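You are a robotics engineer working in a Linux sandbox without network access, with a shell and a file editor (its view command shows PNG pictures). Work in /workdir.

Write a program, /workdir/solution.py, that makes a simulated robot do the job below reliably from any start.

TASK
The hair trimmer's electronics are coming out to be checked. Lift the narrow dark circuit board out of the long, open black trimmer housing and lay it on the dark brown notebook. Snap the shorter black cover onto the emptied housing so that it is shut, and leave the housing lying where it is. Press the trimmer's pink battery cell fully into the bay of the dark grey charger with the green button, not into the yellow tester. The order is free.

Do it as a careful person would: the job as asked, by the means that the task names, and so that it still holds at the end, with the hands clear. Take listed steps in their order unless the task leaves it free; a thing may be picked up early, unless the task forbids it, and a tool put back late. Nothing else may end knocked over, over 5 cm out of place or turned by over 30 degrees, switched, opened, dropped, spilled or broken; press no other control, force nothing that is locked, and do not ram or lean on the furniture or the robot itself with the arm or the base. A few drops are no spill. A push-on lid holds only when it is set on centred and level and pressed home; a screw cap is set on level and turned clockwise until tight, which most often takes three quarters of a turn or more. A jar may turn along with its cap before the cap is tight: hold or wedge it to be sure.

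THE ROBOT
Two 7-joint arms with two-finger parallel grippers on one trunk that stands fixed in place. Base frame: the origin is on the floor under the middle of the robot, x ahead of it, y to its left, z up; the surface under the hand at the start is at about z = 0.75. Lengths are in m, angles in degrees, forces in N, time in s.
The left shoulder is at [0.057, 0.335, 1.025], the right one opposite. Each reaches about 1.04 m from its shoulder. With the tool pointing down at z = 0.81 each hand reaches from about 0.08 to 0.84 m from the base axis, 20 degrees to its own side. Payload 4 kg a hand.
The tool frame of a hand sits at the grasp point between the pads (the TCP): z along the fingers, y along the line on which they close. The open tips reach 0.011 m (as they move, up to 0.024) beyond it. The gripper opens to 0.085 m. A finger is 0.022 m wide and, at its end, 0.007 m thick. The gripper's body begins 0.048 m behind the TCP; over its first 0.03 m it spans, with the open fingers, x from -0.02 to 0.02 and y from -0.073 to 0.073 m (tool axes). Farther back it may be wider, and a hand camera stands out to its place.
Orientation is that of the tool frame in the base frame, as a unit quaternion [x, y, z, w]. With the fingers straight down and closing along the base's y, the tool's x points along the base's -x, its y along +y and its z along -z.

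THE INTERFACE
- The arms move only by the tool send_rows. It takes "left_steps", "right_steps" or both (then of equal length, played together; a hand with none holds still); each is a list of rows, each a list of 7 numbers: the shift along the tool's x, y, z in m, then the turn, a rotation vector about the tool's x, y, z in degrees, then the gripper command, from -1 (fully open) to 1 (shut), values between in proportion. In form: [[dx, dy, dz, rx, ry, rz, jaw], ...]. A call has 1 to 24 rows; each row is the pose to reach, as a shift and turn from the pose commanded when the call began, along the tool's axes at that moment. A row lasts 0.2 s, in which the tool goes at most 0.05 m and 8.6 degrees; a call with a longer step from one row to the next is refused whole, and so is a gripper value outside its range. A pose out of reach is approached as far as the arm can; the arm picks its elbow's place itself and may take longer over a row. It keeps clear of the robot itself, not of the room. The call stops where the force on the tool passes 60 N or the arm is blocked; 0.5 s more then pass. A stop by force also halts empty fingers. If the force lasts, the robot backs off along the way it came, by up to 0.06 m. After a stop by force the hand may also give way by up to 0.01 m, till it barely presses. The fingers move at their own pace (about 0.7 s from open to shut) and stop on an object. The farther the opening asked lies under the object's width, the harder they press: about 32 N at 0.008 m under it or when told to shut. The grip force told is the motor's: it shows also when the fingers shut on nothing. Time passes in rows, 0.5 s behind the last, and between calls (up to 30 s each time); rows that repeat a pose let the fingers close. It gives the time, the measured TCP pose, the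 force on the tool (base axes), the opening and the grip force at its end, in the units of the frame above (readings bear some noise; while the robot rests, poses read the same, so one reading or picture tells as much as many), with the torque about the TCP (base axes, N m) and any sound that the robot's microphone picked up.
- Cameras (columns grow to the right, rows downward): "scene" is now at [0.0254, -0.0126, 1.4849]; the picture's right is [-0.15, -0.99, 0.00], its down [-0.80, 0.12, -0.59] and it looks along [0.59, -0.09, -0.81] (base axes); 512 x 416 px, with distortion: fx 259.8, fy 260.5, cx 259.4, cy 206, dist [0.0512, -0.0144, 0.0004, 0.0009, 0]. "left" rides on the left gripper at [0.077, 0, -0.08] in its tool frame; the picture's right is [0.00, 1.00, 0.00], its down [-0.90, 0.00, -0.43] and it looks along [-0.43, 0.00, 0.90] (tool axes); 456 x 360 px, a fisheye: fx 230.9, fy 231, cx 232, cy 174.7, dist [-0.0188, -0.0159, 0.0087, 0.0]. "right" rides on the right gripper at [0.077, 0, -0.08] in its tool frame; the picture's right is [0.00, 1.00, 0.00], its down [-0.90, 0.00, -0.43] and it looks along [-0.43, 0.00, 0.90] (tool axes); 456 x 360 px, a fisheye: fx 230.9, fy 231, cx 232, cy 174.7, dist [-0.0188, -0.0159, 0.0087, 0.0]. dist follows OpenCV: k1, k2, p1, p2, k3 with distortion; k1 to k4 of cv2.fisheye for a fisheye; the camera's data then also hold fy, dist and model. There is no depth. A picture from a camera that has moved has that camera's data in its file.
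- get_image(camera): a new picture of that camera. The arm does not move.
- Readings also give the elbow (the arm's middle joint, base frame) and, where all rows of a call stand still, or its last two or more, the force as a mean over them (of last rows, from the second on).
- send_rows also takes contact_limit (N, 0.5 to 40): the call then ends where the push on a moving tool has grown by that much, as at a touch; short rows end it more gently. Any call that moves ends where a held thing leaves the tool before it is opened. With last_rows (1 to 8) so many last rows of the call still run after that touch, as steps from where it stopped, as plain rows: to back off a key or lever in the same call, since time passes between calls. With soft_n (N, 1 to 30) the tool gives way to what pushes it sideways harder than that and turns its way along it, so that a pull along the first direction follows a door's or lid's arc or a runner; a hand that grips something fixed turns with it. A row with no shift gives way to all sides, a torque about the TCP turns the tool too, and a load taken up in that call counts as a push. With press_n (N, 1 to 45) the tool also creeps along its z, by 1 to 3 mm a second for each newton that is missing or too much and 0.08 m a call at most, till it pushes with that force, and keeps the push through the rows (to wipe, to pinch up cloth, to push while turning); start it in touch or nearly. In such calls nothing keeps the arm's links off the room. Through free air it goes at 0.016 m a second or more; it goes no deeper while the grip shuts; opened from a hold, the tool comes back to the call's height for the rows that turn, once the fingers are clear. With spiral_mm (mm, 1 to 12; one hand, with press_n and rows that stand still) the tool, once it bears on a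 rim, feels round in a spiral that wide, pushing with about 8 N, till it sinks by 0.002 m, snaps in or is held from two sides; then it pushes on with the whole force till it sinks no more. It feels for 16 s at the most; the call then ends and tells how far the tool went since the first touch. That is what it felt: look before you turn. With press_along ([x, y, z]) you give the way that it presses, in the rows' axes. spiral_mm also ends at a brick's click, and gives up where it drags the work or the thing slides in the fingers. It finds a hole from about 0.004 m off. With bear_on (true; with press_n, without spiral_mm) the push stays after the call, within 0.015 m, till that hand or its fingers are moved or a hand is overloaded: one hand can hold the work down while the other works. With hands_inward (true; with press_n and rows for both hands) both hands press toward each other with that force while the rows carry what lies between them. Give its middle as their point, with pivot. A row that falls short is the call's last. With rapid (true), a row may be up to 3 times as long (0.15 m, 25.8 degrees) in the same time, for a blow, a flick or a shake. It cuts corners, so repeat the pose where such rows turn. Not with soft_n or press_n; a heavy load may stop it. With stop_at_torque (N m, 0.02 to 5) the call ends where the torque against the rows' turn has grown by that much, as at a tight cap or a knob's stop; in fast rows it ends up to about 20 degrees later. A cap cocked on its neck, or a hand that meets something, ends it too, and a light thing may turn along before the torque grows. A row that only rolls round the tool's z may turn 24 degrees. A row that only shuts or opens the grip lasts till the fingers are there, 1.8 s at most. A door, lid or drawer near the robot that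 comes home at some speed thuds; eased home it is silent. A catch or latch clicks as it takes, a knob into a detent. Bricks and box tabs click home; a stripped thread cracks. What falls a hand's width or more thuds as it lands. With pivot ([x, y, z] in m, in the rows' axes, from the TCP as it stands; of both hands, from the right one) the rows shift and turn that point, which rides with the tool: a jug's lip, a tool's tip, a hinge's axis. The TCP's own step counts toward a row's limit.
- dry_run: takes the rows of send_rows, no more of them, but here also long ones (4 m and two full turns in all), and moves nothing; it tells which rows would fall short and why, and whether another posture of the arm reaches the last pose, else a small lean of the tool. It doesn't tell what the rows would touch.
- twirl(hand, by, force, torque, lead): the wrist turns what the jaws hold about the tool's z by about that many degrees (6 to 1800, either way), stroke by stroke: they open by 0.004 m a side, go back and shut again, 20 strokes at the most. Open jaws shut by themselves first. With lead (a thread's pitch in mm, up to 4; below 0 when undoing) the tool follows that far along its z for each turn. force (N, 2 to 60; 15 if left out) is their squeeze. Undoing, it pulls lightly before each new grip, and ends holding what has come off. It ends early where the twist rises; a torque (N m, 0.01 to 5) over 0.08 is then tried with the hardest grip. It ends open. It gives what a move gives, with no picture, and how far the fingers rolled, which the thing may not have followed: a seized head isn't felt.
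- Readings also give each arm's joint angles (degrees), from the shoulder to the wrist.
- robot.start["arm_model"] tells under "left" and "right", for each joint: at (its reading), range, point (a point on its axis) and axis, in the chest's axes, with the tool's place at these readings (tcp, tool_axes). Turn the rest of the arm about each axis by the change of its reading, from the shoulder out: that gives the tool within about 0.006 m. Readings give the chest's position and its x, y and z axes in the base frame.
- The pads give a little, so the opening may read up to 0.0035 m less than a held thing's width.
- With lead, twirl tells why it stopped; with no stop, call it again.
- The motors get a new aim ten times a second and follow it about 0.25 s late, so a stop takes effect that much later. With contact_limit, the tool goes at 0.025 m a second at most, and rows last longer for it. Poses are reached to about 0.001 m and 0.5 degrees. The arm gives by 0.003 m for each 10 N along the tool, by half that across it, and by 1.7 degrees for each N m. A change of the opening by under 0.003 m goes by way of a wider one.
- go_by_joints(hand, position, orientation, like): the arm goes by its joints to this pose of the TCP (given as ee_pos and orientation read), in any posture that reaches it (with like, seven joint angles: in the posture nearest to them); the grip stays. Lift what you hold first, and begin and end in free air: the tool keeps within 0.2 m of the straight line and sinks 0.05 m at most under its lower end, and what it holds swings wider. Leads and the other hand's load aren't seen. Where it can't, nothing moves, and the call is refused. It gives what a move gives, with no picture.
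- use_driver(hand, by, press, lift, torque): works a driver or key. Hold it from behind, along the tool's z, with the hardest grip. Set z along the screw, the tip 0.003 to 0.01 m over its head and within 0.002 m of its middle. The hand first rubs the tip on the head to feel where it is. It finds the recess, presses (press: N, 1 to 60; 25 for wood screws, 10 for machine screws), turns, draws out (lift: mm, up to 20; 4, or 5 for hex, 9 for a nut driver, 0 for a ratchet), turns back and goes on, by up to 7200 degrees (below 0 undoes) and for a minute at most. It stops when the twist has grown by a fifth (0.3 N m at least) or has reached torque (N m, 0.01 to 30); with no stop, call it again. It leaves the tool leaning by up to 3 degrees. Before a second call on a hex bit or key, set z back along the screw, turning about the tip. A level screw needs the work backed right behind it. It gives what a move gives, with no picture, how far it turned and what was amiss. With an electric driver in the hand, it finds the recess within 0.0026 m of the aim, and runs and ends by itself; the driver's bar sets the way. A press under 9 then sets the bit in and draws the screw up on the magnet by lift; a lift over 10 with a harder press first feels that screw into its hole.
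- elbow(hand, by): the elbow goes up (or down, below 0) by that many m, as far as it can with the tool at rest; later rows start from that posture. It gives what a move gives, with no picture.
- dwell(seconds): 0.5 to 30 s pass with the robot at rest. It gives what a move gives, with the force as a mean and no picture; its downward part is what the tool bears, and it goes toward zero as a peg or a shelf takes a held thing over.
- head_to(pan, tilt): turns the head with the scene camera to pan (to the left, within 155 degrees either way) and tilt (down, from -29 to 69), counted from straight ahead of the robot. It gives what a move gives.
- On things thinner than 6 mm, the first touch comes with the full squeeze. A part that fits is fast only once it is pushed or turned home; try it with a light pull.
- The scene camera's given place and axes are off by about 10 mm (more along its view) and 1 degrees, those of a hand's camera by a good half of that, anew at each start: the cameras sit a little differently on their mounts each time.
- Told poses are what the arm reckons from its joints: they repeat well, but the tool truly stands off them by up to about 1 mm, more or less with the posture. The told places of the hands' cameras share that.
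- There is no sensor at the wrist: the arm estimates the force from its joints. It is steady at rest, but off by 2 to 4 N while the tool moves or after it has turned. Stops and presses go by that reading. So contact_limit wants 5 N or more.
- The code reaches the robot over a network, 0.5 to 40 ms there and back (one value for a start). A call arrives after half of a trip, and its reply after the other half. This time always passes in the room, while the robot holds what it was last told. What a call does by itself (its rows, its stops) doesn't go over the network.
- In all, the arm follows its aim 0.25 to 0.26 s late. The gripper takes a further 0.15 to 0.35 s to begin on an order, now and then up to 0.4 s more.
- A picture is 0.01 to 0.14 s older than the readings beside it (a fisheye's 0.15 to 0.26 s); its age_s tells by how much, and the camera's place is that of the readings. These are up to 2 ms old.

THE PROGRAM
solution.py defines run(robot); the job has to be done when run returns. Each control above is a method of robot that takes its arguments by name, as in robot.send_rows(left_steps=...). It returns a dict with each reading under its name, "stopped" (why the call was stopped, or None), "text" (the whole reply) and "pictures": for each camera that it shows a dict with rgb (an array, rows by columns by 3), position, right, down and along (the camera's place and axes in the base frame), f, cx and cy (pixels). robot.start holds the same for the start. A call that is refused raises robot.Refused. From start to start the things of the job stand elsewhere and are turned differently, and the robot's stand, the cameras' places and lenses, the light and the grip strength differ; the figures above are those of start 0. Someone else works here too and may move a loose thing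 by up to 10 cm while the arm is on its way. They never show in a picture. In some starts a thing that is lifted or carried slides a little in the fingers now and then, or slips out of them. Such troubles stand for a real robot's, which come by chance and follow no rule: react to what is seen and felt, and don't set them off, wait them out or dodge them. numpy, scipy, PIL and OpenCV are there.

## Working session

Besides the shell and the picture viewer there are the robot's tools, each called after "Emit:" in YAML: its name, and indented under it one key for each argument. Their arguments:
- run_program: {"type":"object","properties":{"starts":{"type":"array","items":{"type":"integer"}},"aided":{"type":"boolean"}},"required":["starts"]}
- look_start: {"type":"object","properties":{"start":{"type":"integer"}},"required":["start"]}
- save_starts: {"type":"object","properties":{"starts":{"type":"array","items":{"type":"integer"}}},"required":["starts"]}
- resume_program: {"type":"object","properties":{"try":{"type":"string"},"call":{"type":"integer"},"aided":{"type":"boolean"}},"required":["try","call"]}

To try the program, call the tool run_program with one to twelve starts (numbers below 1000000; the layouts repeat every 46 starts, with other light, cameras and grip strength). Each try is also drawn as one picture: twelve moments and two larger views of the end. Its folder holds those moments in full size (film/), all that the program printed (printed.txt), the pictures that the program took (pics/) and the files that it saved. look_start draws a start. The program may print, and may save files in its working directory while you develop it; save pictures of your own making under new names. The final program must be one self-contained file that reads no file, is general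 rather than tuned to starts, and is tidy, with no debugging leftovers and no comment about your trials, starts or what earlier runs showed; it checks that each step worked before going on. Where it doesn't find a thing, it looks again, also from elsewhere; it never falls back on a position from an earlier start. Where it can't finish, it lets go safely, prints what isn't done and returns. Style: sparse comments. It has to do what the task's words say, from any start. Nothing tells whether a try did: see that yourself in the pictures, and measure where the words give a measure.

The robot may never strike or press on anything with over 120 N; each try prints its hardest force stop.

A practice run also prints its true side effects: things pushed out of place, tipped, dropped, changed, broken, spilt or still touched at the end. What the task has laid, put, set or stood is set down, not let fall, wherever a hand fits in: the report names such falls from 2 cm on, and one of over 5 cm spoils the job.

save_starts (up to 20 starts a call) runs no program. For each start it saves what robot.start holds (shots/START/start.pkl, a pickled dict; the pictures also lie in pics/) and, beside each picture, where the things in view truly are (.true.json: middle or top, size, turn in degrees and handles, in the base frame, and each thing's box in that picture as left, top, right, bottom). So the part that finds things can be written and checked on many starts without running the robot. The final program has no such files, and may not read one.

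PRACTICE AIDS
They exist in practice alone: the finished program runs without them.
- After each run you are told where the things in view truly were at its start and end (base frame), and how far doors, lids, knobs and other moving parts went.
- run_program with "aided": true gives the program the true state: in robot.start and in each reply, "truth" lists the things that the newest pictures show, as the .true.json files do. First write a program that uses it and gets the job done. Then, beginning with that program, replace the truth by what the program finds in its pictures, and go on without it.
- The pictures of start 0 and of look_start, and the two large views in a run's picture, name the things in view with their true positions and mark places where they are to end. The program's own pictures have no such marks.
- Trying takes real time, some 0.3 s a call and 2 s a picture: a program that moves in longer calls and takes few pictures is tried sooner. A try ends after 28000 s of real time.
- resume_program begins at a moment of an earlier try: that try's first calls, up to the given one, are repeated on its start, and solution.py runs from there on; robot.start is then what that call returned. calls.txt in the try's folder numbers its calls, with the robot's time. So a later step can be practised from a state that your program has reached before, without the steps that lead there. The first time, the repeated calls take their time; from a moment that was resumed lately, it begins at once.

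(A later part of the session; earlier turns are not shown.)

View /workdir/dev/a.png

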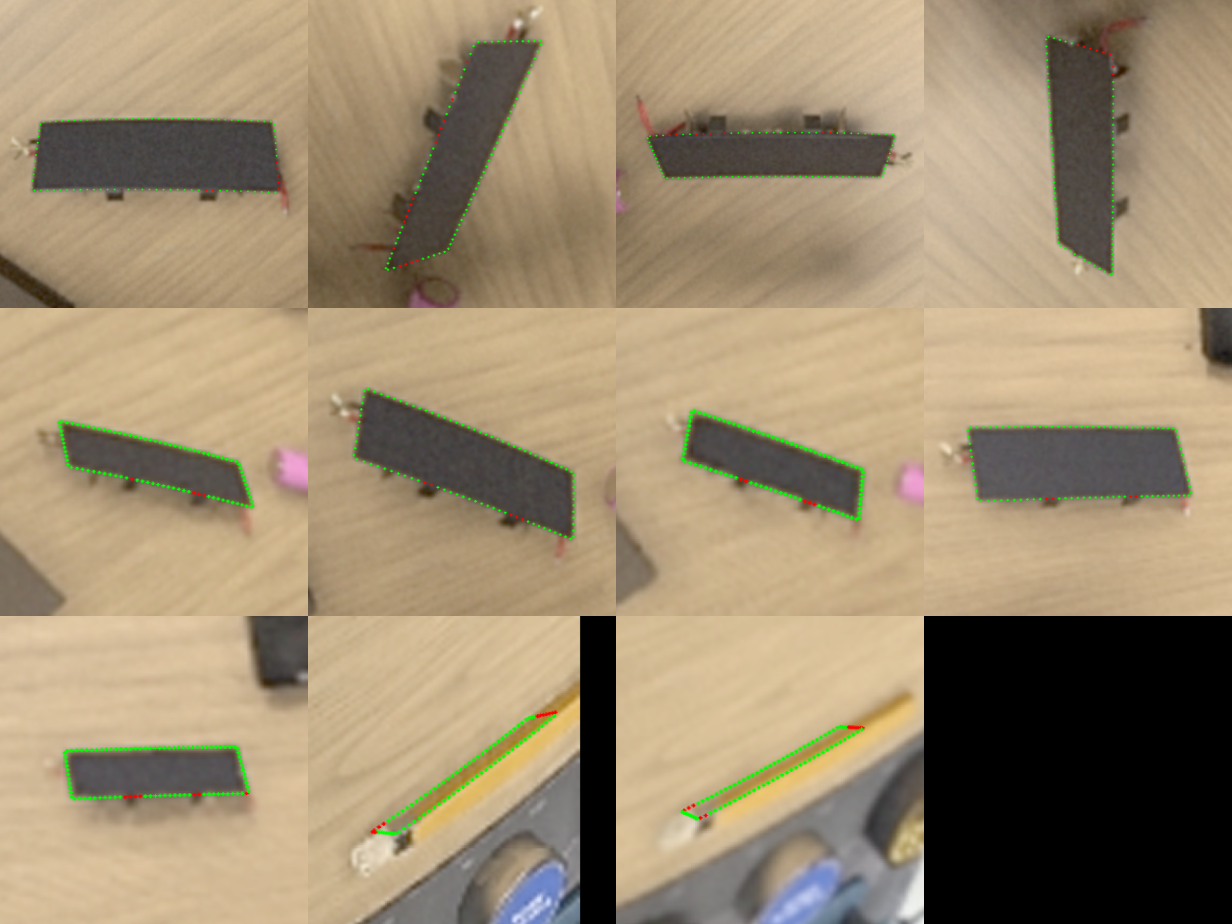

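```bash
cd /workdir && wc -l src/*.py && cat src/a_geom.py src/b_vision.py src/c_fit.py
```

```text
   86 src/a_geom.py
  156 src/b_vision.py
  110 src/c_fit.py
  108 src/d_things.py
  166 src/e_hand.py
  348 src/f_job.py
  974 total
"""Board onto the notebook, cover onto the housing, cell into the charger."""
import cv2
import numpy as np
from scipy.spatial.transform import Rotation

MM = 0.001
TABLE = 0.75
X, Y, Z = np.eye(3)


class Trouble(Exception):
    """A step did not work out; it may be tried again."""


class OutOfReach(Trouble):
    """The arm does not get to a pose."""


# ---------------------------------------------------------------- geometry

def turn(vector):
    return Rotation.from_rotvec(vector).as_matrix()


def about(axis, degrees):
    return turn(np.radians(degrees) * axis)


def turn_of(matrix):
    return Rotation.from_matrix(matrix).as_rotvec()


def unit(v):
    return v / (np.linalg.norm(v, axis=-1, keepdims=True) + 1e-12)


def wrap(degrees):
    return (degrees + 180) % 360 - 180


class Pose:
    def __init__(self, p, R=np.eye(3)):
        self.p, self.R = np.array(p, float), np.array(R, float)

    def __matmul__(self, other):
        return Pose(self(other.p), self.R @ other.R)

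    def __call__(self, points):
        return np.asarray(points) @ self.R.T + self.p

    def inverse(self):
        return Pose(-self.p @ self.R, self.R.T)

    def shifted(self, by):
        return Pose(self.p + by, self.R)

    def gap(self, other):
        """Distance (m) and angle (degrees) to another pose."""
        return np.linalg.norm(self.p - other.p), np.degrees(np.linalg.norm(turn_of(self.R.T @ other.R)))

    @property
    def yaw(self):
        R = self.R
        if R[2, 2] < 0:
            R = R * [-1, 1, -1]
        return np.degrees(np.arctan2(R[1, 0] - R[0, 1], R[0, 0] + R[1, 1]))

    @property
    def tilt(self):
        return np.degrees(np.arccos(min(1, abs(self.R[2, 2]))))


def local(x=0, y=0, z=0, yaw=0, pitch=0, roll=0):
    """A pose given in mm and degrees."""
    return Pose(np.array([x, y, z]) * MM, about(Z, yaw) @ about(Y, pitch) @ about(X, roll))


FINGERS_DOWN = Pose([0, 0, 0], np.diag([-1, 1, -1]))


def tip_reach(width):
    """How far the finger tips stand beyond the TCP at this opening."""
    sine = 0.643 - (0.085 - width) / 0.114
    return 0.011 + 0.057 * (np.sqrt(1 - sine ** 2) - 0.766)


# ---------------------------------------------------------------- pictures

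class Mount:
    """How a hand camera really sits, against what the robot tells."""

    def __init__(self):
        self.offset = Pose([0, 0, 0])
        self.known = False


def layers_of(rgb):
    red, green, blue = rgb.transpose(2, 0, 1)
    grey = 0.3 * red + 0.5 * green + 0.2 * blue
    return {"dark": -grey, "light": grey, "pink": np.maximum((red + blue) / 2 - green, -15),
            "green": green - (red + blue) / 2, "warm": red - blue}


class View:
    def __init__(self, picture, mount, tool, opening):
        self.rgb = picture["rgb"].astype(np.float32)
        self.layers = layers_of(self.rgb)
        self.mount, self.tool, self.opening = mount, tool, opening
        u, _, vt = np.linalg.svd(np.array([picture["right"], picture["down"], picture["along"]], float).T)
        self.told = Pose(picture["position"], u @ vt)
        self.focal = np.array([picture["f"], picture.get("fy", picture["f"])])
        self.centre = np.array([picture["cx"], picture["cy"]])
        self.lens = np.append(np.asarray(picture["dist"])[3::-1], 1)
        self.clear = self.clear_of_fingers()
        self.brightness = np.percentile(self.layers["light"][self.clear > 0], 75) + 1

    @property
    def camera(self):
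        return self.told @ self.mount.offset

    def pixels(self, seen):
        radius = np.hypot(seen[..., 0], seen[..., 1]) + 1e-12
        angle = np.arctan2(radius, seen[..., 2])
        scale = angle * np.polyval(self.lens, np.minimum(angle, 1.3) ** 2) / radius
        return seen[..., :2] * scale[..., None] * self.focal + self.centre

    def project(self, points):
        return self.pixels(self.camera.inverse()(points))

    def clear_of_fingers(self):
        mask = np.zeros(self.rgb.shape[:2], np.uint8)
        cv2.circle(mask, tuple(int(c) for c in self.centre), int(self.focal[0]), 1, -1)
        mask[:3] = mask[-25:] = mask[:, :3] = mask[:, -3:] = 0
        inner, tip = self.opening / 2 / MM, tip_reach(self.opening) / MM
        pad = [(11.5, inner, tip), (11.5, inner + 8, tip), (7.5, inner + 15, tip - 8),
               (11.5, inner, tip - 38), (7.5, inner + 15, tip - 38)]
        links = [(20, inner + 3, tip - 40), (20, inner + 16, tip - 38), (14, inner + 34, tip - 46),
                 (20, 10, -58), (14, 65, -58)]
        for part in (pad, links):
            for side in (1, -1):
                corners = np.array([(s * x, side * y, z) for x, y, z in part for s in (1, -1)]) * MM
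                outline = cv2.convexHull(self.project(self.tool(corners)).astype(np.int32))
                cv2.fillConvexPoly(mask, outline, 0)
        size = 5 if self.mount.known else 31
        return cv2.erode(mask, np.ones((size, size), np.uint8)).astype(np.float32)

    def hide(self, corners):
        outline = cv2.convexHull(self.project(corners).astype(np.int32))
        cv2.fillConvexPoly(self.clear, outline, 0)
        cv2.polylines(self.clear, [outline], True, 0, 7)

    def sample(self, image, pixels):
        pixels = pixels.astype(np.float32)
        return cv2.remap(image, pixels[..., 0], pixels[..., 1], cv2.INTER_LINEAR)

    def patch(self, pose, xs, ys):
        """Colours, and whether they are in sight, on a grid (mm) in the xy plane of pose."""
        grid = np.stack([*np.meshgrid(xs, ys), np.zeros((len(ys), len(xs)))], -1) * MM
        pixels = self.project(pose(grid))
        return self.sample(self.rgb, pixels), self.sample(self.clear, pixels) > 0.99


# ---------------------------------------------------------------- outlines of the things (mm)

class Edge:
    """Points of an outline, with the thing to their left; layer is what is high on the thing's side."""

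    def __init__(self, points, layer="dark", shown=None, outward=None):
        points = np.asarray(points, float)
        self.points, self.layer, self.shown = points * MM, layer, shown
        self.along = unit(np.gradient(points, axis=0))
        self.outward = np.cross(self.along, Z) if outward is None else np.broadcast_to(outward, points.shape)

    def visible(self, eye):
        # A wall's upper edge stands against the ground when seen from behind, its lower edge from the front.
        facing = np.sum(unit(eye - self.points) * self.outward, axis=1)
        return {None: facing < 2, "upper": facing < 0.03, "lower": facing > 0.12}[self.shown]


def line(start, end, step=2.0, **options):
    count = max(3, int(np.linalg.norm(np.subtract(end, start)) / step) + 1)
    return Edge(np.linspace(start, end, count), **options)


def circle(x, y, z, radius, count=20, gap=0.3, **options):
    a = np.linspace(gap, 2 * np.pi - gap, count)
    return Edge(np.c_[x + radius * np.cos(a), y + radius * np.sin(a), np.full(count, z)], **options)


def rectangle(x0, x1, y0, y1, z, corner=1.0, **options):
    points = np.array([(x0, y0, z), (x1, y0, z), (x1, y1, z), (x0, y1, z)], float)
    return [line(a + corner * unit(b - a), b - corner * unit(b - a), **options)
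            for a, b in zip(points, np.roll(points, -1, axis=0))]


def flank(x0, x1, half_width, z, **options):
    """One of a thing's long sides: the right one if x0 < x1."""
    x = np.linspace(x0, x1, int(abs(x1 - x0) / 2.5))
    return Edge(np.c_[x, np.sign(x0 - x1) * np.polyval(half_width, x), np.full(len(x), z)], **options)


def red_wire(start, end):
    aside = 1.05 * np.cross(unit(np.subtract(end, start)), Z)
    return [line(start + aside, end + aside, 1.5, layer="pink"), line(end - aside, start - aside, 1.5, layer="pink")]


def cell_outline(eye):
    facing, edges = np.arctan2(eye[2], eye[1]), []
    for side in (1, -1):
        a = facing + side * np.arccos(min(1, 7 * MM / np.hypot(eye[1], eye[2])))
        out = np.array([0, np.cos(a), np.sin(a)])
        edges.append(line(6.8 * out - 19 * X, 6.8 * out + 19 * X, layer="pink", outward=out))
        # The sleeve ends at the outline, or at the metal where the end face is in sight.
        a, radius = facing + np.linspace(-1, 1, 10), 5.4 if side * eye[0] > 22 * MM else 6.6
        edges.append(Edge(np.c_[np.full(10, side * 21.15), radius * np.cos(a), radius * np.sin(a)], "pink",
                          outward=side * X))
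    return edges


HOUSING_WIDTH, COVER_WIDTH = (-4e-5, -0.0255, 16.13), (2.4e-5, -0.0193, 15.5)
HOUSING_OUTLINE = [flank(-63, -19, HOUSING_WIDTH, 14, shown="upper"), flank(24, 63, HOUSING_WIDTH, 14, shown="upper"),
                   flank(63, -63, HOUSING_WIDTH, 14, shown="upper"),
                   line((66, -12, 14), (66, 12, 14), shown="upper"),
                   line((-66, 11, 6.2), (-66, -11, 6.2), shown="upper"),
                   *rectangle(-66, 66, -13.8, 13.8, 0.5, 4, shown="lower")]
COVER_OUTLINE = [flank(-42, 41, COVER_WIDTH, 7.85, shown="upper"), flank(41, -42, COVER_WIDTH, 7.85, shown="upper"),
                 line((44, -10, 10.7), (44, 10, 10.7), shown="upper"),
                 circle(-28.65, 1.43, 12.5, 4.83, gap=0.9, layer="light")]
COVER_REST = [line((-43.6, 11, 11.2), (-43.6, -11, 11.2), shown="upper"),
              *rectangle(-43.4, 43.4, -14.3, 14.3, -1.3, 4, shown="lower")]
CHARGER_OUTLINE = [*rectangle(-9.86, 33.89, -21, -3.3, 0), circle(-30.05, -12.2, 1.47, 6, layer="green"),
                   *rectangle(-51.45, 51.45, -37.44, 37.44, -2.07, 9, shown="upper")]
NOTEBOOK_OUTLINE = [*rectangle(-52.5, 52.5, -74, 74, 11, 4, shown="upper"),
                    *rectangle(-52.5, 52.5, -74, 74, 0, 4, shown="lower")]
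BOARD_OUTLINE = [*rectangle(-9.4, 9.9, -12.4, -7.7, 3.8, layer="light"),
                 *rectangle(26, 33.2, -11.6, -4.4, 4, layer="light"),
                 circle(-29.7, -4.6, 1.3, 1.6, 6, layer="warm"), circle(-29.7, -9.8, 1.3, 1.6, 6, layer="warm"),
                 *red_wire((-37, -3.15, 4), (-32, -4.4, 3)), *red_wire((27, 1.4, 9.2), (32, 0.2, 9.2)),
                 *red_wire((35.5, 3, 13.1), (38.8, 8, 13.1))]
BOARD_BACK = rectangle(-36, 36, -11.7, 11.7, 0)


# ---------------------------------------------------------------- fitting outlines to pictures

def trace(view, pose, model, reach):
    """Looks for each edge of the model within reach (pixels) of where the pose puts it."""
    eye = pose.inverse()(view.camera.p)
    steps = np.arange(-reach - 3, reach + 6.01, 0.5)
    found = [np.zeros((0, 10))]
    for number, edge in enumerate(model(eye) if callable(model) else model):
        at = view.project(pose(edge.points))
        keep = edge.visible(eye) & (view.sample(view.clear, at[None])[0] > 0.99)
        if not keep.any():
            continue
        points, at = edge.points[keep], at[keep]
        along = unit(view.project(pose(points + 1e-4 * edge.along[keep])) - at)
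        normal = along[:, ::-1] * [1, -1]
        outward = view.project(pose(points + 1e-4 * edge.outward[keep])) - at
        normal *= np.sign(np.sum(normal * outward, axis=1))[:, None]
        probes = at[:, None] + steps[:, None] * normal[:, None]
        profile = sum(view.sample(view.layers[edge.layer], probes + s * along[:, None]) for s in (-1, 0, 1)) / 3
        profile = cv2.GaussianBlur(profile, (7, 1), 1.0)
        fall = np.roll(profile, 1, 1) - np.roll(profile, -1, 1)
        peak = (fall >= np.roll(fall, 1, 1)) & (fall > np.roll(fall, -1, 1)) & (np.abs(steps) <= reach)
        score = fall * peak * np.exp(-0.5 * (steps / reach) ** 2)
        if edge.layer == "dark":
            score /= 20 - profile
        rows, best = np.arange(len(points)), np.clip(score.argmax(axis=1), 5, len(steps) - 12)
        a, b, c = (fall[rows, best + k] for k in (-1, 0, 1))
        offset = steps[best] + np.clip(0.25 * (a - c) / np.minimum(a - 2 * b + c, -1e-6), -0.5, 0.5)
        sharp = (b > 3) & (score.max(axis=1) > 0)
        # Edges on the ground blur into the shadow.
        weight = sharp * np.clip((b - 2) / 6, 0, 1) * (0.1 if edge.shown == "lower" else 1)
        leeway = sharp * (2.0 if edge.shown == "lower" else 0.9)
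        if edge.layer == "dark":
            # A gleaming rim makes a double step, whose darker half lies inside the true outline.
            inner, near, far = (profile[rows, best + k] for k in (-5, 5, 11))
            weight *= 0.15 + 0.85 * np.exp(-((near - far) / (0.25 * np.abs(inner - near) + 3)) ** 2)
        found.append(np.c_[points, at + offset[:, None] * normal, normal, weight, leeway, np.full(len(b), number)])
    return np.vstack(found)


class Fit:
    """Pose of a thing from one or more views.

    spread: how far the pose may leave the guess, in mm and degrees along and about the axes of frame.
    """

    def __init__(self, views, model, guess, spread, frame=None, reaches=(8, 5, 3, 2)):
        self.views, self.model, self.guess = views, model, guess
        self.frame = np.eye(3) if frame is None else frame
        self.spread = np.r_[np.array(spread[:3]) * MM, np.radians(spread[3:])] + 1e-7
        self.pose, self.swell = guess, 0.0
        self.shifts = np.zeros((len(views), 3))
        self.refine(reaches)

    def refine(self, reaches, calibrate=False):
        for reach in reaches:
            self.traces = [trace(view, self.pose.shifted(shift), self.model, reach)
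                           for view, shift in zip(self.views, self.shifts)]
            self.solve([max(0.35, reach * k) for k in (0.5, 0.3, 0.2, 0.15)], calibrate)

    def solve(self, scales, calibrate=False):
        # Unknowns: the pose, the camera's mount, a swelling of all outlines, and a small shift of each view.
        count, mount = len(self.views), self.views[0].mount
        loose = np.r_[[0.008] * 3, [0.02] * 3] if calibrate else np.full(6, 1e-8)
        spread = np.r_[self.spread, loose, 0.15, np.full(3 * count, 0.5 * MM if count > 1 else 1e-8)]
        for scale in scales:
            now = np.r_[(self.pose.p - self.guess.p) @ self.frame, turn_of(self.pose.R @ self.guess.R.T) @ self.frame,
                        mount.offset.p * calibrate, turn_of(mount.offset.R) * calibrate, self.swell,
                        self.shifts.ravel()]
            normal, gradient = np.eye(len(now)), now / spread
            self.misses = []
            for i, (view, found) in enumerate(zip(self.views, self.traces)):
                camera, arms = view.camera, found[:, :3] @ self.pose.R.T
                seen = camera.inverse()(arms + self.pose.p + self.shifts[i])
                at = view.pixels(seen)
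                miss = np.sum((at - found[:, 3:5]) * found[:, 5:7], axis=1) + self.swell
                slope = np.stack([np.sum((view.pixels(seen + 1e-6 * axis) - at) * found[:, 5:7], axis=1) * 1e6
                                  for axis in np.eye(3)], axis=1)
                push = slope @ camera.R.T
                rows = np.zeros((len(found), len(now)))
                rows[:, :13] = np.c_[push @ self.frame, np.cross(arms, push) @ self.frame, -slope @ mount.offset.R.T,
                                     np.cross(slope, seen) @ mount.offset.R.T, np.ones(len(found))]
                rows[:, 13 + 3 * i:16 + 3 * i] = push
                rows *= spread
                weight = found[:, 7] / (1 + (miss / scale) ** 2) ** 2 / scale ** 2
                normal += rows.T @ (rows * weight[:, None])
                gradient = gradient + rows.T @ (weight * miss)
                self.misses.append(miss)
            step = -np.linalg.solve(normal, gradient) * spread
            self.pose = Pose(self.pose.p + self.frame @ step[:3], turn(self.frame @ step[3:6]) @ self.pose.R)
            if calibrate:
                mount.offset = Pose(mount.offset.p + step[6:9], turn(step[9:12]) @ mount.offset.R)
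            self.swell += step[12]
            self.shifts += step[13:].reshape(-1, 3)

    @property
    def matches(self):
        """For each view, how much of the edges in sight was found in its place."""
        shares = []
        for found, miss in zip(self.traces, self.misses):
            edge = found[:, 9].astype(int)
            weight = np.bincount(edge)[edge] ** -0.5
            shares.append(np.sum(weight * (np.abs(miss) < found[:, 8])) / max(weight.sum(), 9))
        return np.array(shares)

    @property
    def match(self):
        return self.matches.mean()
```

```bash
cd /workdir && cat src/d_things.py src/e_hand.py
```

```text
class Thing:
    """What a thing looks like and where it was last seen.

    rest: its pose on the table; box: half length, half width, bottom and top (mm); slack: how much higher (mm),
    more rolled and more pitched (degrees) it may lie; sight: how far above and before it the camera goes (m);
    grain: mm a pixel in the search; carry: how high (mm) above the table it is carried; play: how far it may shift
    and turn in the fingers, in the tool's axes.
    """

    def __init__(self, name, outline, colour, rest, box, slack, sight, grain=2.0, carry=0, play=None,
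                 held_outline=None):
        self.name, self.outline, self.held_outline = name, outline, held_outline or outline
        self.rest, self.box, self.slack, self.sight = rest, box, slack, sight
        self.colour, self.grain, self.carry, self.play = colour, grain, carry, play
        self.corners = np.array([(a * box[0], b * box[1], z) for a in (1, -1) for b in (1, -1) for z in box[2:]]) * MM
        self.pose, self.views = None, []

    def fit(self, views, guess, reaches=(8, 5, 3, 2), slack=None):
        slack = slack or self.slack
        if not views[0].mount.known:
            slack, reaches = (15, *slack[1:]), reaches and (11, *reaches)
        return Fit(views, self.outline, guess, [15, 15, *slack, 12], about(Z, guess.yaw), reaches)

    def settle(self, views, reaches=(8, 5, 3, 2)):
        """Takes the pose that agrees with all these views."""
        fit = self.fit(views, self.pose, reaches)
        if fit.matches.min() < 0.7 and len(self.views) == 1 and len(views) > 1:
            # A single view leaves open whether it lies on something.
            ray = self.views[0].camera.p - self.pose.p
            raised = [self.fit(views, self.pose.shifted(ray * height * MM / ray[2]), reaches, (6, 12, 12))
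                      for height in range(0, 37, 6)]
            fit = max([fit, *raised], key=lambda other: other.match + 0.08 * (other is fit))
        if fit.matches.min() < 0.45:
            raise Trouble(f"the {self.name} does not look the same from all sides")
        self.pose, self.views = fit.pose, views

    def still_there(self, view, within=0.002):
        fit = self.fit([view], self.pose, slack=(0.5, 0.15, 0.15))
        shift, angle = fit.pose.gap(self.pose)
        if fit.match < 0.5 or shift > within or angle > 1000 * within:
            return False
        if fit.pose.gap(self.pose)[0] < 0.002:
            self.settle(self.views[-5:] + [view], (3, 2))
        return True

    def candidates(self, view, count=4):
        """Poses at which the slopes of a view from above agree best with the outline."""
        edges = self.outline(Z) if callable(self.outline) else [e for e in self.outline if e.shown != "lower"]
        height = TABLE + self.rest.p[2] + 0.75 * np.mean([edge.points[:, 2].mean() for edge in edges])
        eye, axis = view.camera.p, unit(view.camera.R[:, 2] - Z)
        plane, steps = Pose(eye + axis * (height - eye[2]) / axis[2]), np.arange(-170, 171) * self.grain
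        rgb, clear = view.patch(plane, steps, steps)
        clear, layers, slopes = cv2.erode(clear.astype(np.float32), np.ones((3, 3))), layers_of(rgb), {}
        for name in {edge.layer for edge in edges}:
            slope = np.array(np.gradient(cv2.GaussianBlur(layers[name], (0, 0), 1.5))[::-1])
            slopes[name] = slope * clear / (np.hypot(*slope) + 4)
        half = int(np.linalg.norm(self.corners, axis=1).max() / MM / self.grain) + 3
        yaws, scores = range(0, 360, 9), []
        for yaw in yaws:
            kernels = {name: np.zeros((2, 2 * half + 1, 2 * half + 1), np.float32) for name in slopes}
            R = about(Z, yaw) @ self.rest.R
            for edge in edges:
                column, row, _ = np.round(edge.points @ R.T / MM / self.grain).astype(int).T + half
                for kernel, inward in zip(kernels[edge.layer], -R @ edge.outward.T):
                    np.add.at(kernel, (row, column), inward / np.sqrt(len(row)))
            scores.append(sum(cv2.filter2D(slope, -1, kernel, borderType=cv2.BORDER_CONSTANT)
                              for name in slopes for slope, kernel in zip(slopes[name], kernels[name])))
        best, which, poses = np.max(scores, axis=0), np.argmax(scores, axis=0), []
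        for _ in range(count):
            row, column = np.unravel_index(best.argmax(), best.shape)
            cv2.circle(best, (int(column), int(row)), half // 2, -1, -1)
            spot = Pose([*plane(np.array([steps[column], steps[row], 0]) * MM)[:2], TABLE])
            poses += [spot @ local(yaw=yaws[which[row, column]] + flip) @ self.rest for flip in (0, 180)]
        return poses

    def likeness(self, fit):
        """The fit's match, lowered where the colours are wrong or the thing is not in plain sight on the bench."""
        view, grid = fit.views[0], np.linspace(-1, 1, 11)
        middle, (length, width) = fit.pose @ local(z=np.mean(self.box[2:])), self.box[:2]
        seen = view.patch(middle, grid * length, grid * width)[1]
        inside = view.patch(middle, 0.7 * grid * length, 0.6 * grid * width)[0].reshape(-1, 3) / view.brightness
        around, in_sight = view.patch(middle, grid * (length + 70), grid * (width + 70))
        lowest = -0.012 if view.mount.known else -0.035
        if seen.mean() < 0.7 or not lowest < fit.pose.p[2] - TABLE - self.rest.p[2] < 0.045:
            return 0.0
        bare = np.percentile(np.append(around[in_sight].mean(axis=1), 0), 75) / view.brightness
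        return fit.match * np.clip(self.colour(inside), 0, 1) * np.clip(bare / 0.7, 0, 1)

    def sightings(self, view):
        """Likeness and pose of what may be this thing in a view, the best first."""
        fits = [self.fit([view], pose) for pose in self.candidates(view) + [self.pose] if pose]
        return sorted(((self.likeness(fit), fit.pose) for fit in fits), key=lambda pair: -pair[0])


def dark(colours):
    return (0.9 - np.percentile(colours.mean(axis=1), 20)) / 0.3


def brown(colours):
    red, green, _ = np.median(colours, axis=0)
    return min(dark(colours), (red / (green + 0.01) - 0.9) / 0.2)


def pink(colours):
    red, green, blue = np.median(colours, axis=0)
    return min((red / (green + 0.01) - 1) / 0.3, (blue - green) / (abs(red - green) + 0.01) / 0.42)


# ---------------------------------------------------------------- the arms

class Hand:
    OPEN = 0.085
    CAMERA = np.array([0.077, 0, -0.08])

    def __init__(self, robot, name):
        self.robot, self.name = robot, name
        self.side = 1 if name == "left" else -1
        self.shoulder = np.array([0.057, 0.335 * self.side])
        self.mount, self.opening, self.heard = Mount(), self.OPEN, ""
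        self.load = self.grip = self.held_width = self.source = None
        self.read(robot.start)
        self.aim = self.pose

    def read(self, reply):
        name = self.name
        self.pose = Pose(reply[name + "_ee_pos"], Rotation.from_quat(reply[name + "_orientation"]).as_matrix())
        self.force, self.width = np.array(reply[name + "_force"]), reply[name + "_grip_width"]
        self.wrist, self.stopped = reply[name + "_joint angles"][6], reply.get("stopped")
        self.heard += "".join(row for row in reply["text"].splitlines() if "heard" in row)

    def bearing(self, point):
        return np.degrees(np.arctan2(point[1] - self.shoulder[1], point[0] - self.shoulder[0]))

    def roll(self, pose):
        """About where the wrist's last joint stands at this pose; it ends at 175 degrees either way."""
        return wrap(160 - self.side * (pose.yaw - self.bearing(pose.p)))

    def yaw_for(self, point, roll):
        return self.bearing(point) + self.side * (160 - roll)

    def reaches(self, point):
        return np.linalg.norm(point[:2] - self.shoulder) < 0.72 and point[0] > 0.08

    def send(self, path, touching=False, **options):
        steps = [self.aim.inverse() @ pose for pose in path]
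        jaw = float(np.clip(1 - 2 * self.opening / self.OPEN, -1, 1))
        rows = [[*step.p.tolist(), *np.degrees(turn_of(step.R)).tolist(), jaw] for step in steps]
        self.read(self.robot.send_rows(**{self.name + "_steps": rows}, **options))
        self.aim = path[-1]
        shift, angle = self.aim.gap(self.pose)
        if self.stopped or not touching:
            # In free air the readings tell where the arm really aims.
            share = 1.0 if self.stopped or shift > 0.002 or angle > 1 else 0.35
            error = self.aim.inverse() @ self.pose
            self.aim = self.aim @ Pose(share * error.p, turn(share * turn_of(error.R)))
        if self.load and (self.width < self.held_width - 0.0032 or "left the tool" in (self.stopped or "")):
            thing, self.load = self.load, None
            thing.pose = Pose([*self.pose(self.grip.p)[:2], TABLE]) @ thing.rest
            raise Trouble(f"the {thing.name} slipped out of the fingers")

    def move(self, goal, step=0.035, touching=False, **options):
        """Goes in a straight line, turning the way round that the wrist allows."""
        start = self.aim
        swing = wrap(self.bearing(goal.p) - self.bearing(start.p))
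        spin = wrap(goal.yaw - start.yaw)
        if abs(spin) > 25:
            wanted = swing - self.side * (self.roll(goal) - self.wrist)
            spin += 360 * round((wanted - spin) / 360)
        lean = turn_of((about(Z, spin) @ start.R).T @ goal.R)
        count = int(max(start.gap(goal)[0] / step, (abs(spin) + np.degrees(np.linalg.norm(lean))) / 7)) + 1
        path = [Pose(start.p + t * (goal.p - start.p), about(Z, t * spin) @ start.R @ turn(t * lean))
                for t in np.arange(1, count + 1) / count] + [goal]
        for first in range(0, count, 20):
            last = first + 20 >= count
            self.send(path[first:] if last else path[first:first + 20], touching or not last, **options)
            if self.stopped:
                return False
        return True

    def go(self, goal, step=0.035):
        for _ in range(3):
            self.move(goal, step)
            shift, angle = self.pose.gap(goal)
            if shift < 0.002 and angle < 1.2:
                return
        raise OutOfReach(f"the {self.name} hand does not get there")

    def travel(self, goal):
        """Up, across and down; what is held stays low."""
        here, level, step = self.aim, TABLE + 0.125, 0.035
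        if self.load:
            hanging = -(Pose([0, 0, 0], goal.R) @ self.grip)(self.load.corners)[:, 2].min()
            level, step = TABLE + self.load.carry * MM + hanging, 0.02
        distance = np.linalg.norm((goal.p - here.p)[:2])
        if distance > 0.1:
            level = max(level, here.p[2], goal.p[2])
        if distance > 0.015 or here.gap(goal)[1] > 10:
            if here.p[2] < level - 0.002:
                self.go(Pose([*here.p[:2], level], here.R), step)
            if goal.p[2] < level - 0.002:
                self.go(Pose([*goal.p[:2], level], goal.R), step)
        self.go(goal, step)

    def set_opening(self, opening, touching=False):
        self.opening = opening
        self.send([self.aim] * 3, touching)

    def press(self, goal, force, start=5, early=3):
        """Pushes along the fingers in short steps; tells how far (mm) the tool stays short of the goal."""
        free = self.force
        self.move(goal @ local(z=-start), 0.004, touching=True)
        for depth in np.arange(1.5 - start, 0.55 * force + 12, 1.5):
            self.move(goal @ local(z=depth), touching=True)
            push, short = (free - self.force) @ goal.R[:, 2], -goal.inverse()(self.pose.p)[2] / MM
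            if push > (8 if short > early else 18 if "snap" in self.heard else force) or short < -8:
                break
        self.move(self.aim @ local(z=min(0, 1 - depth - short)), 0.004, touching=True)
        return short

    def withdraw(self, by=30):
        self.go(self.pose @ local(z=-by), 0.01)

    def release(self, opening):
        thing, self.load = self.load, None
        thing.pose, thing.views = self.pose @ self.grip, []
        self.set_opening(opening, touching=True)
        self.withdraw()

    def lay_down(self, goal):
        """Lowers what is held until it touches, and lets go."""
        for limit in (6, 8):
            if not self.move(goal.shifted(-0.025 * Z), 0.003, contact_limit=limit):
                if self.pose.p[2] - goal.p[2] < 0.006:
                    break
        self.release(self.held_width + 0.012)

    def look(self, point, yaw, height, before=0.0, pitch=0.0):
        """A view with the camera at a height above a point, and so far before it."""
        yaw = self.yaw_for(point, np.clip(self.roll(Pose(point, about(Z, yaw))), -150, 150))
        R = about(Z, yaw) @ FINGERS_DOWN.R @ about(Y, pitch)
        if not self.load and self.pose.p[2] > TABLE + 0.06:
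            self.opening = self.OPEN
        self.travel(Pose(point + height * Z - before * about(Z, yaw)[:, 0] - R @ self.CAMERA, R))
        if not self.load and self.width < self.OPEN - 0.003:
            self.set_opening(self.OPEN)
        return self.view()

    def view(self):
        self.send([self.aim], touching=True)
        view = View(self.robot.get_image(camera=self.name)["pictures"][self.name], self.mount, self.pose, self.width)
        if self.load:
            if self.load.play:
                self.measure_grip(view)
            view.hide((self.pose @ self.grip)(self.load.corners))
        return view

    def measure_grip(self, view):
        """Follows a thing that has slid or turned between the pads."""
        def fit(slide, reaches):
            guess = self.pose @ local(x=slide) @ self.grip
            return Fit([view], self.load.held_outline, guess, self.load.play, self.pose.R, reaches)

        best = fit(0, (3, 2, 2))
        if best.match < 0.8:
            others = [fit(slide, (6, 4, 3, 2)) for slide in range(-20, 21, 4)]
            best = max([best, *others], key=lambda other: other.match + 0.05 * (other is best))
        if best.match > 0.5:
            self.grip = self.pose.inverse() @ best.pose

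    def park(self):
        point = np.array([0.36, 0.38 * self.side, TABLE + 0.3])
        self.travel(Pose(point, about(Z, self.yaw_for(point, 125)) @ FINGERS_DOWN.R))
```

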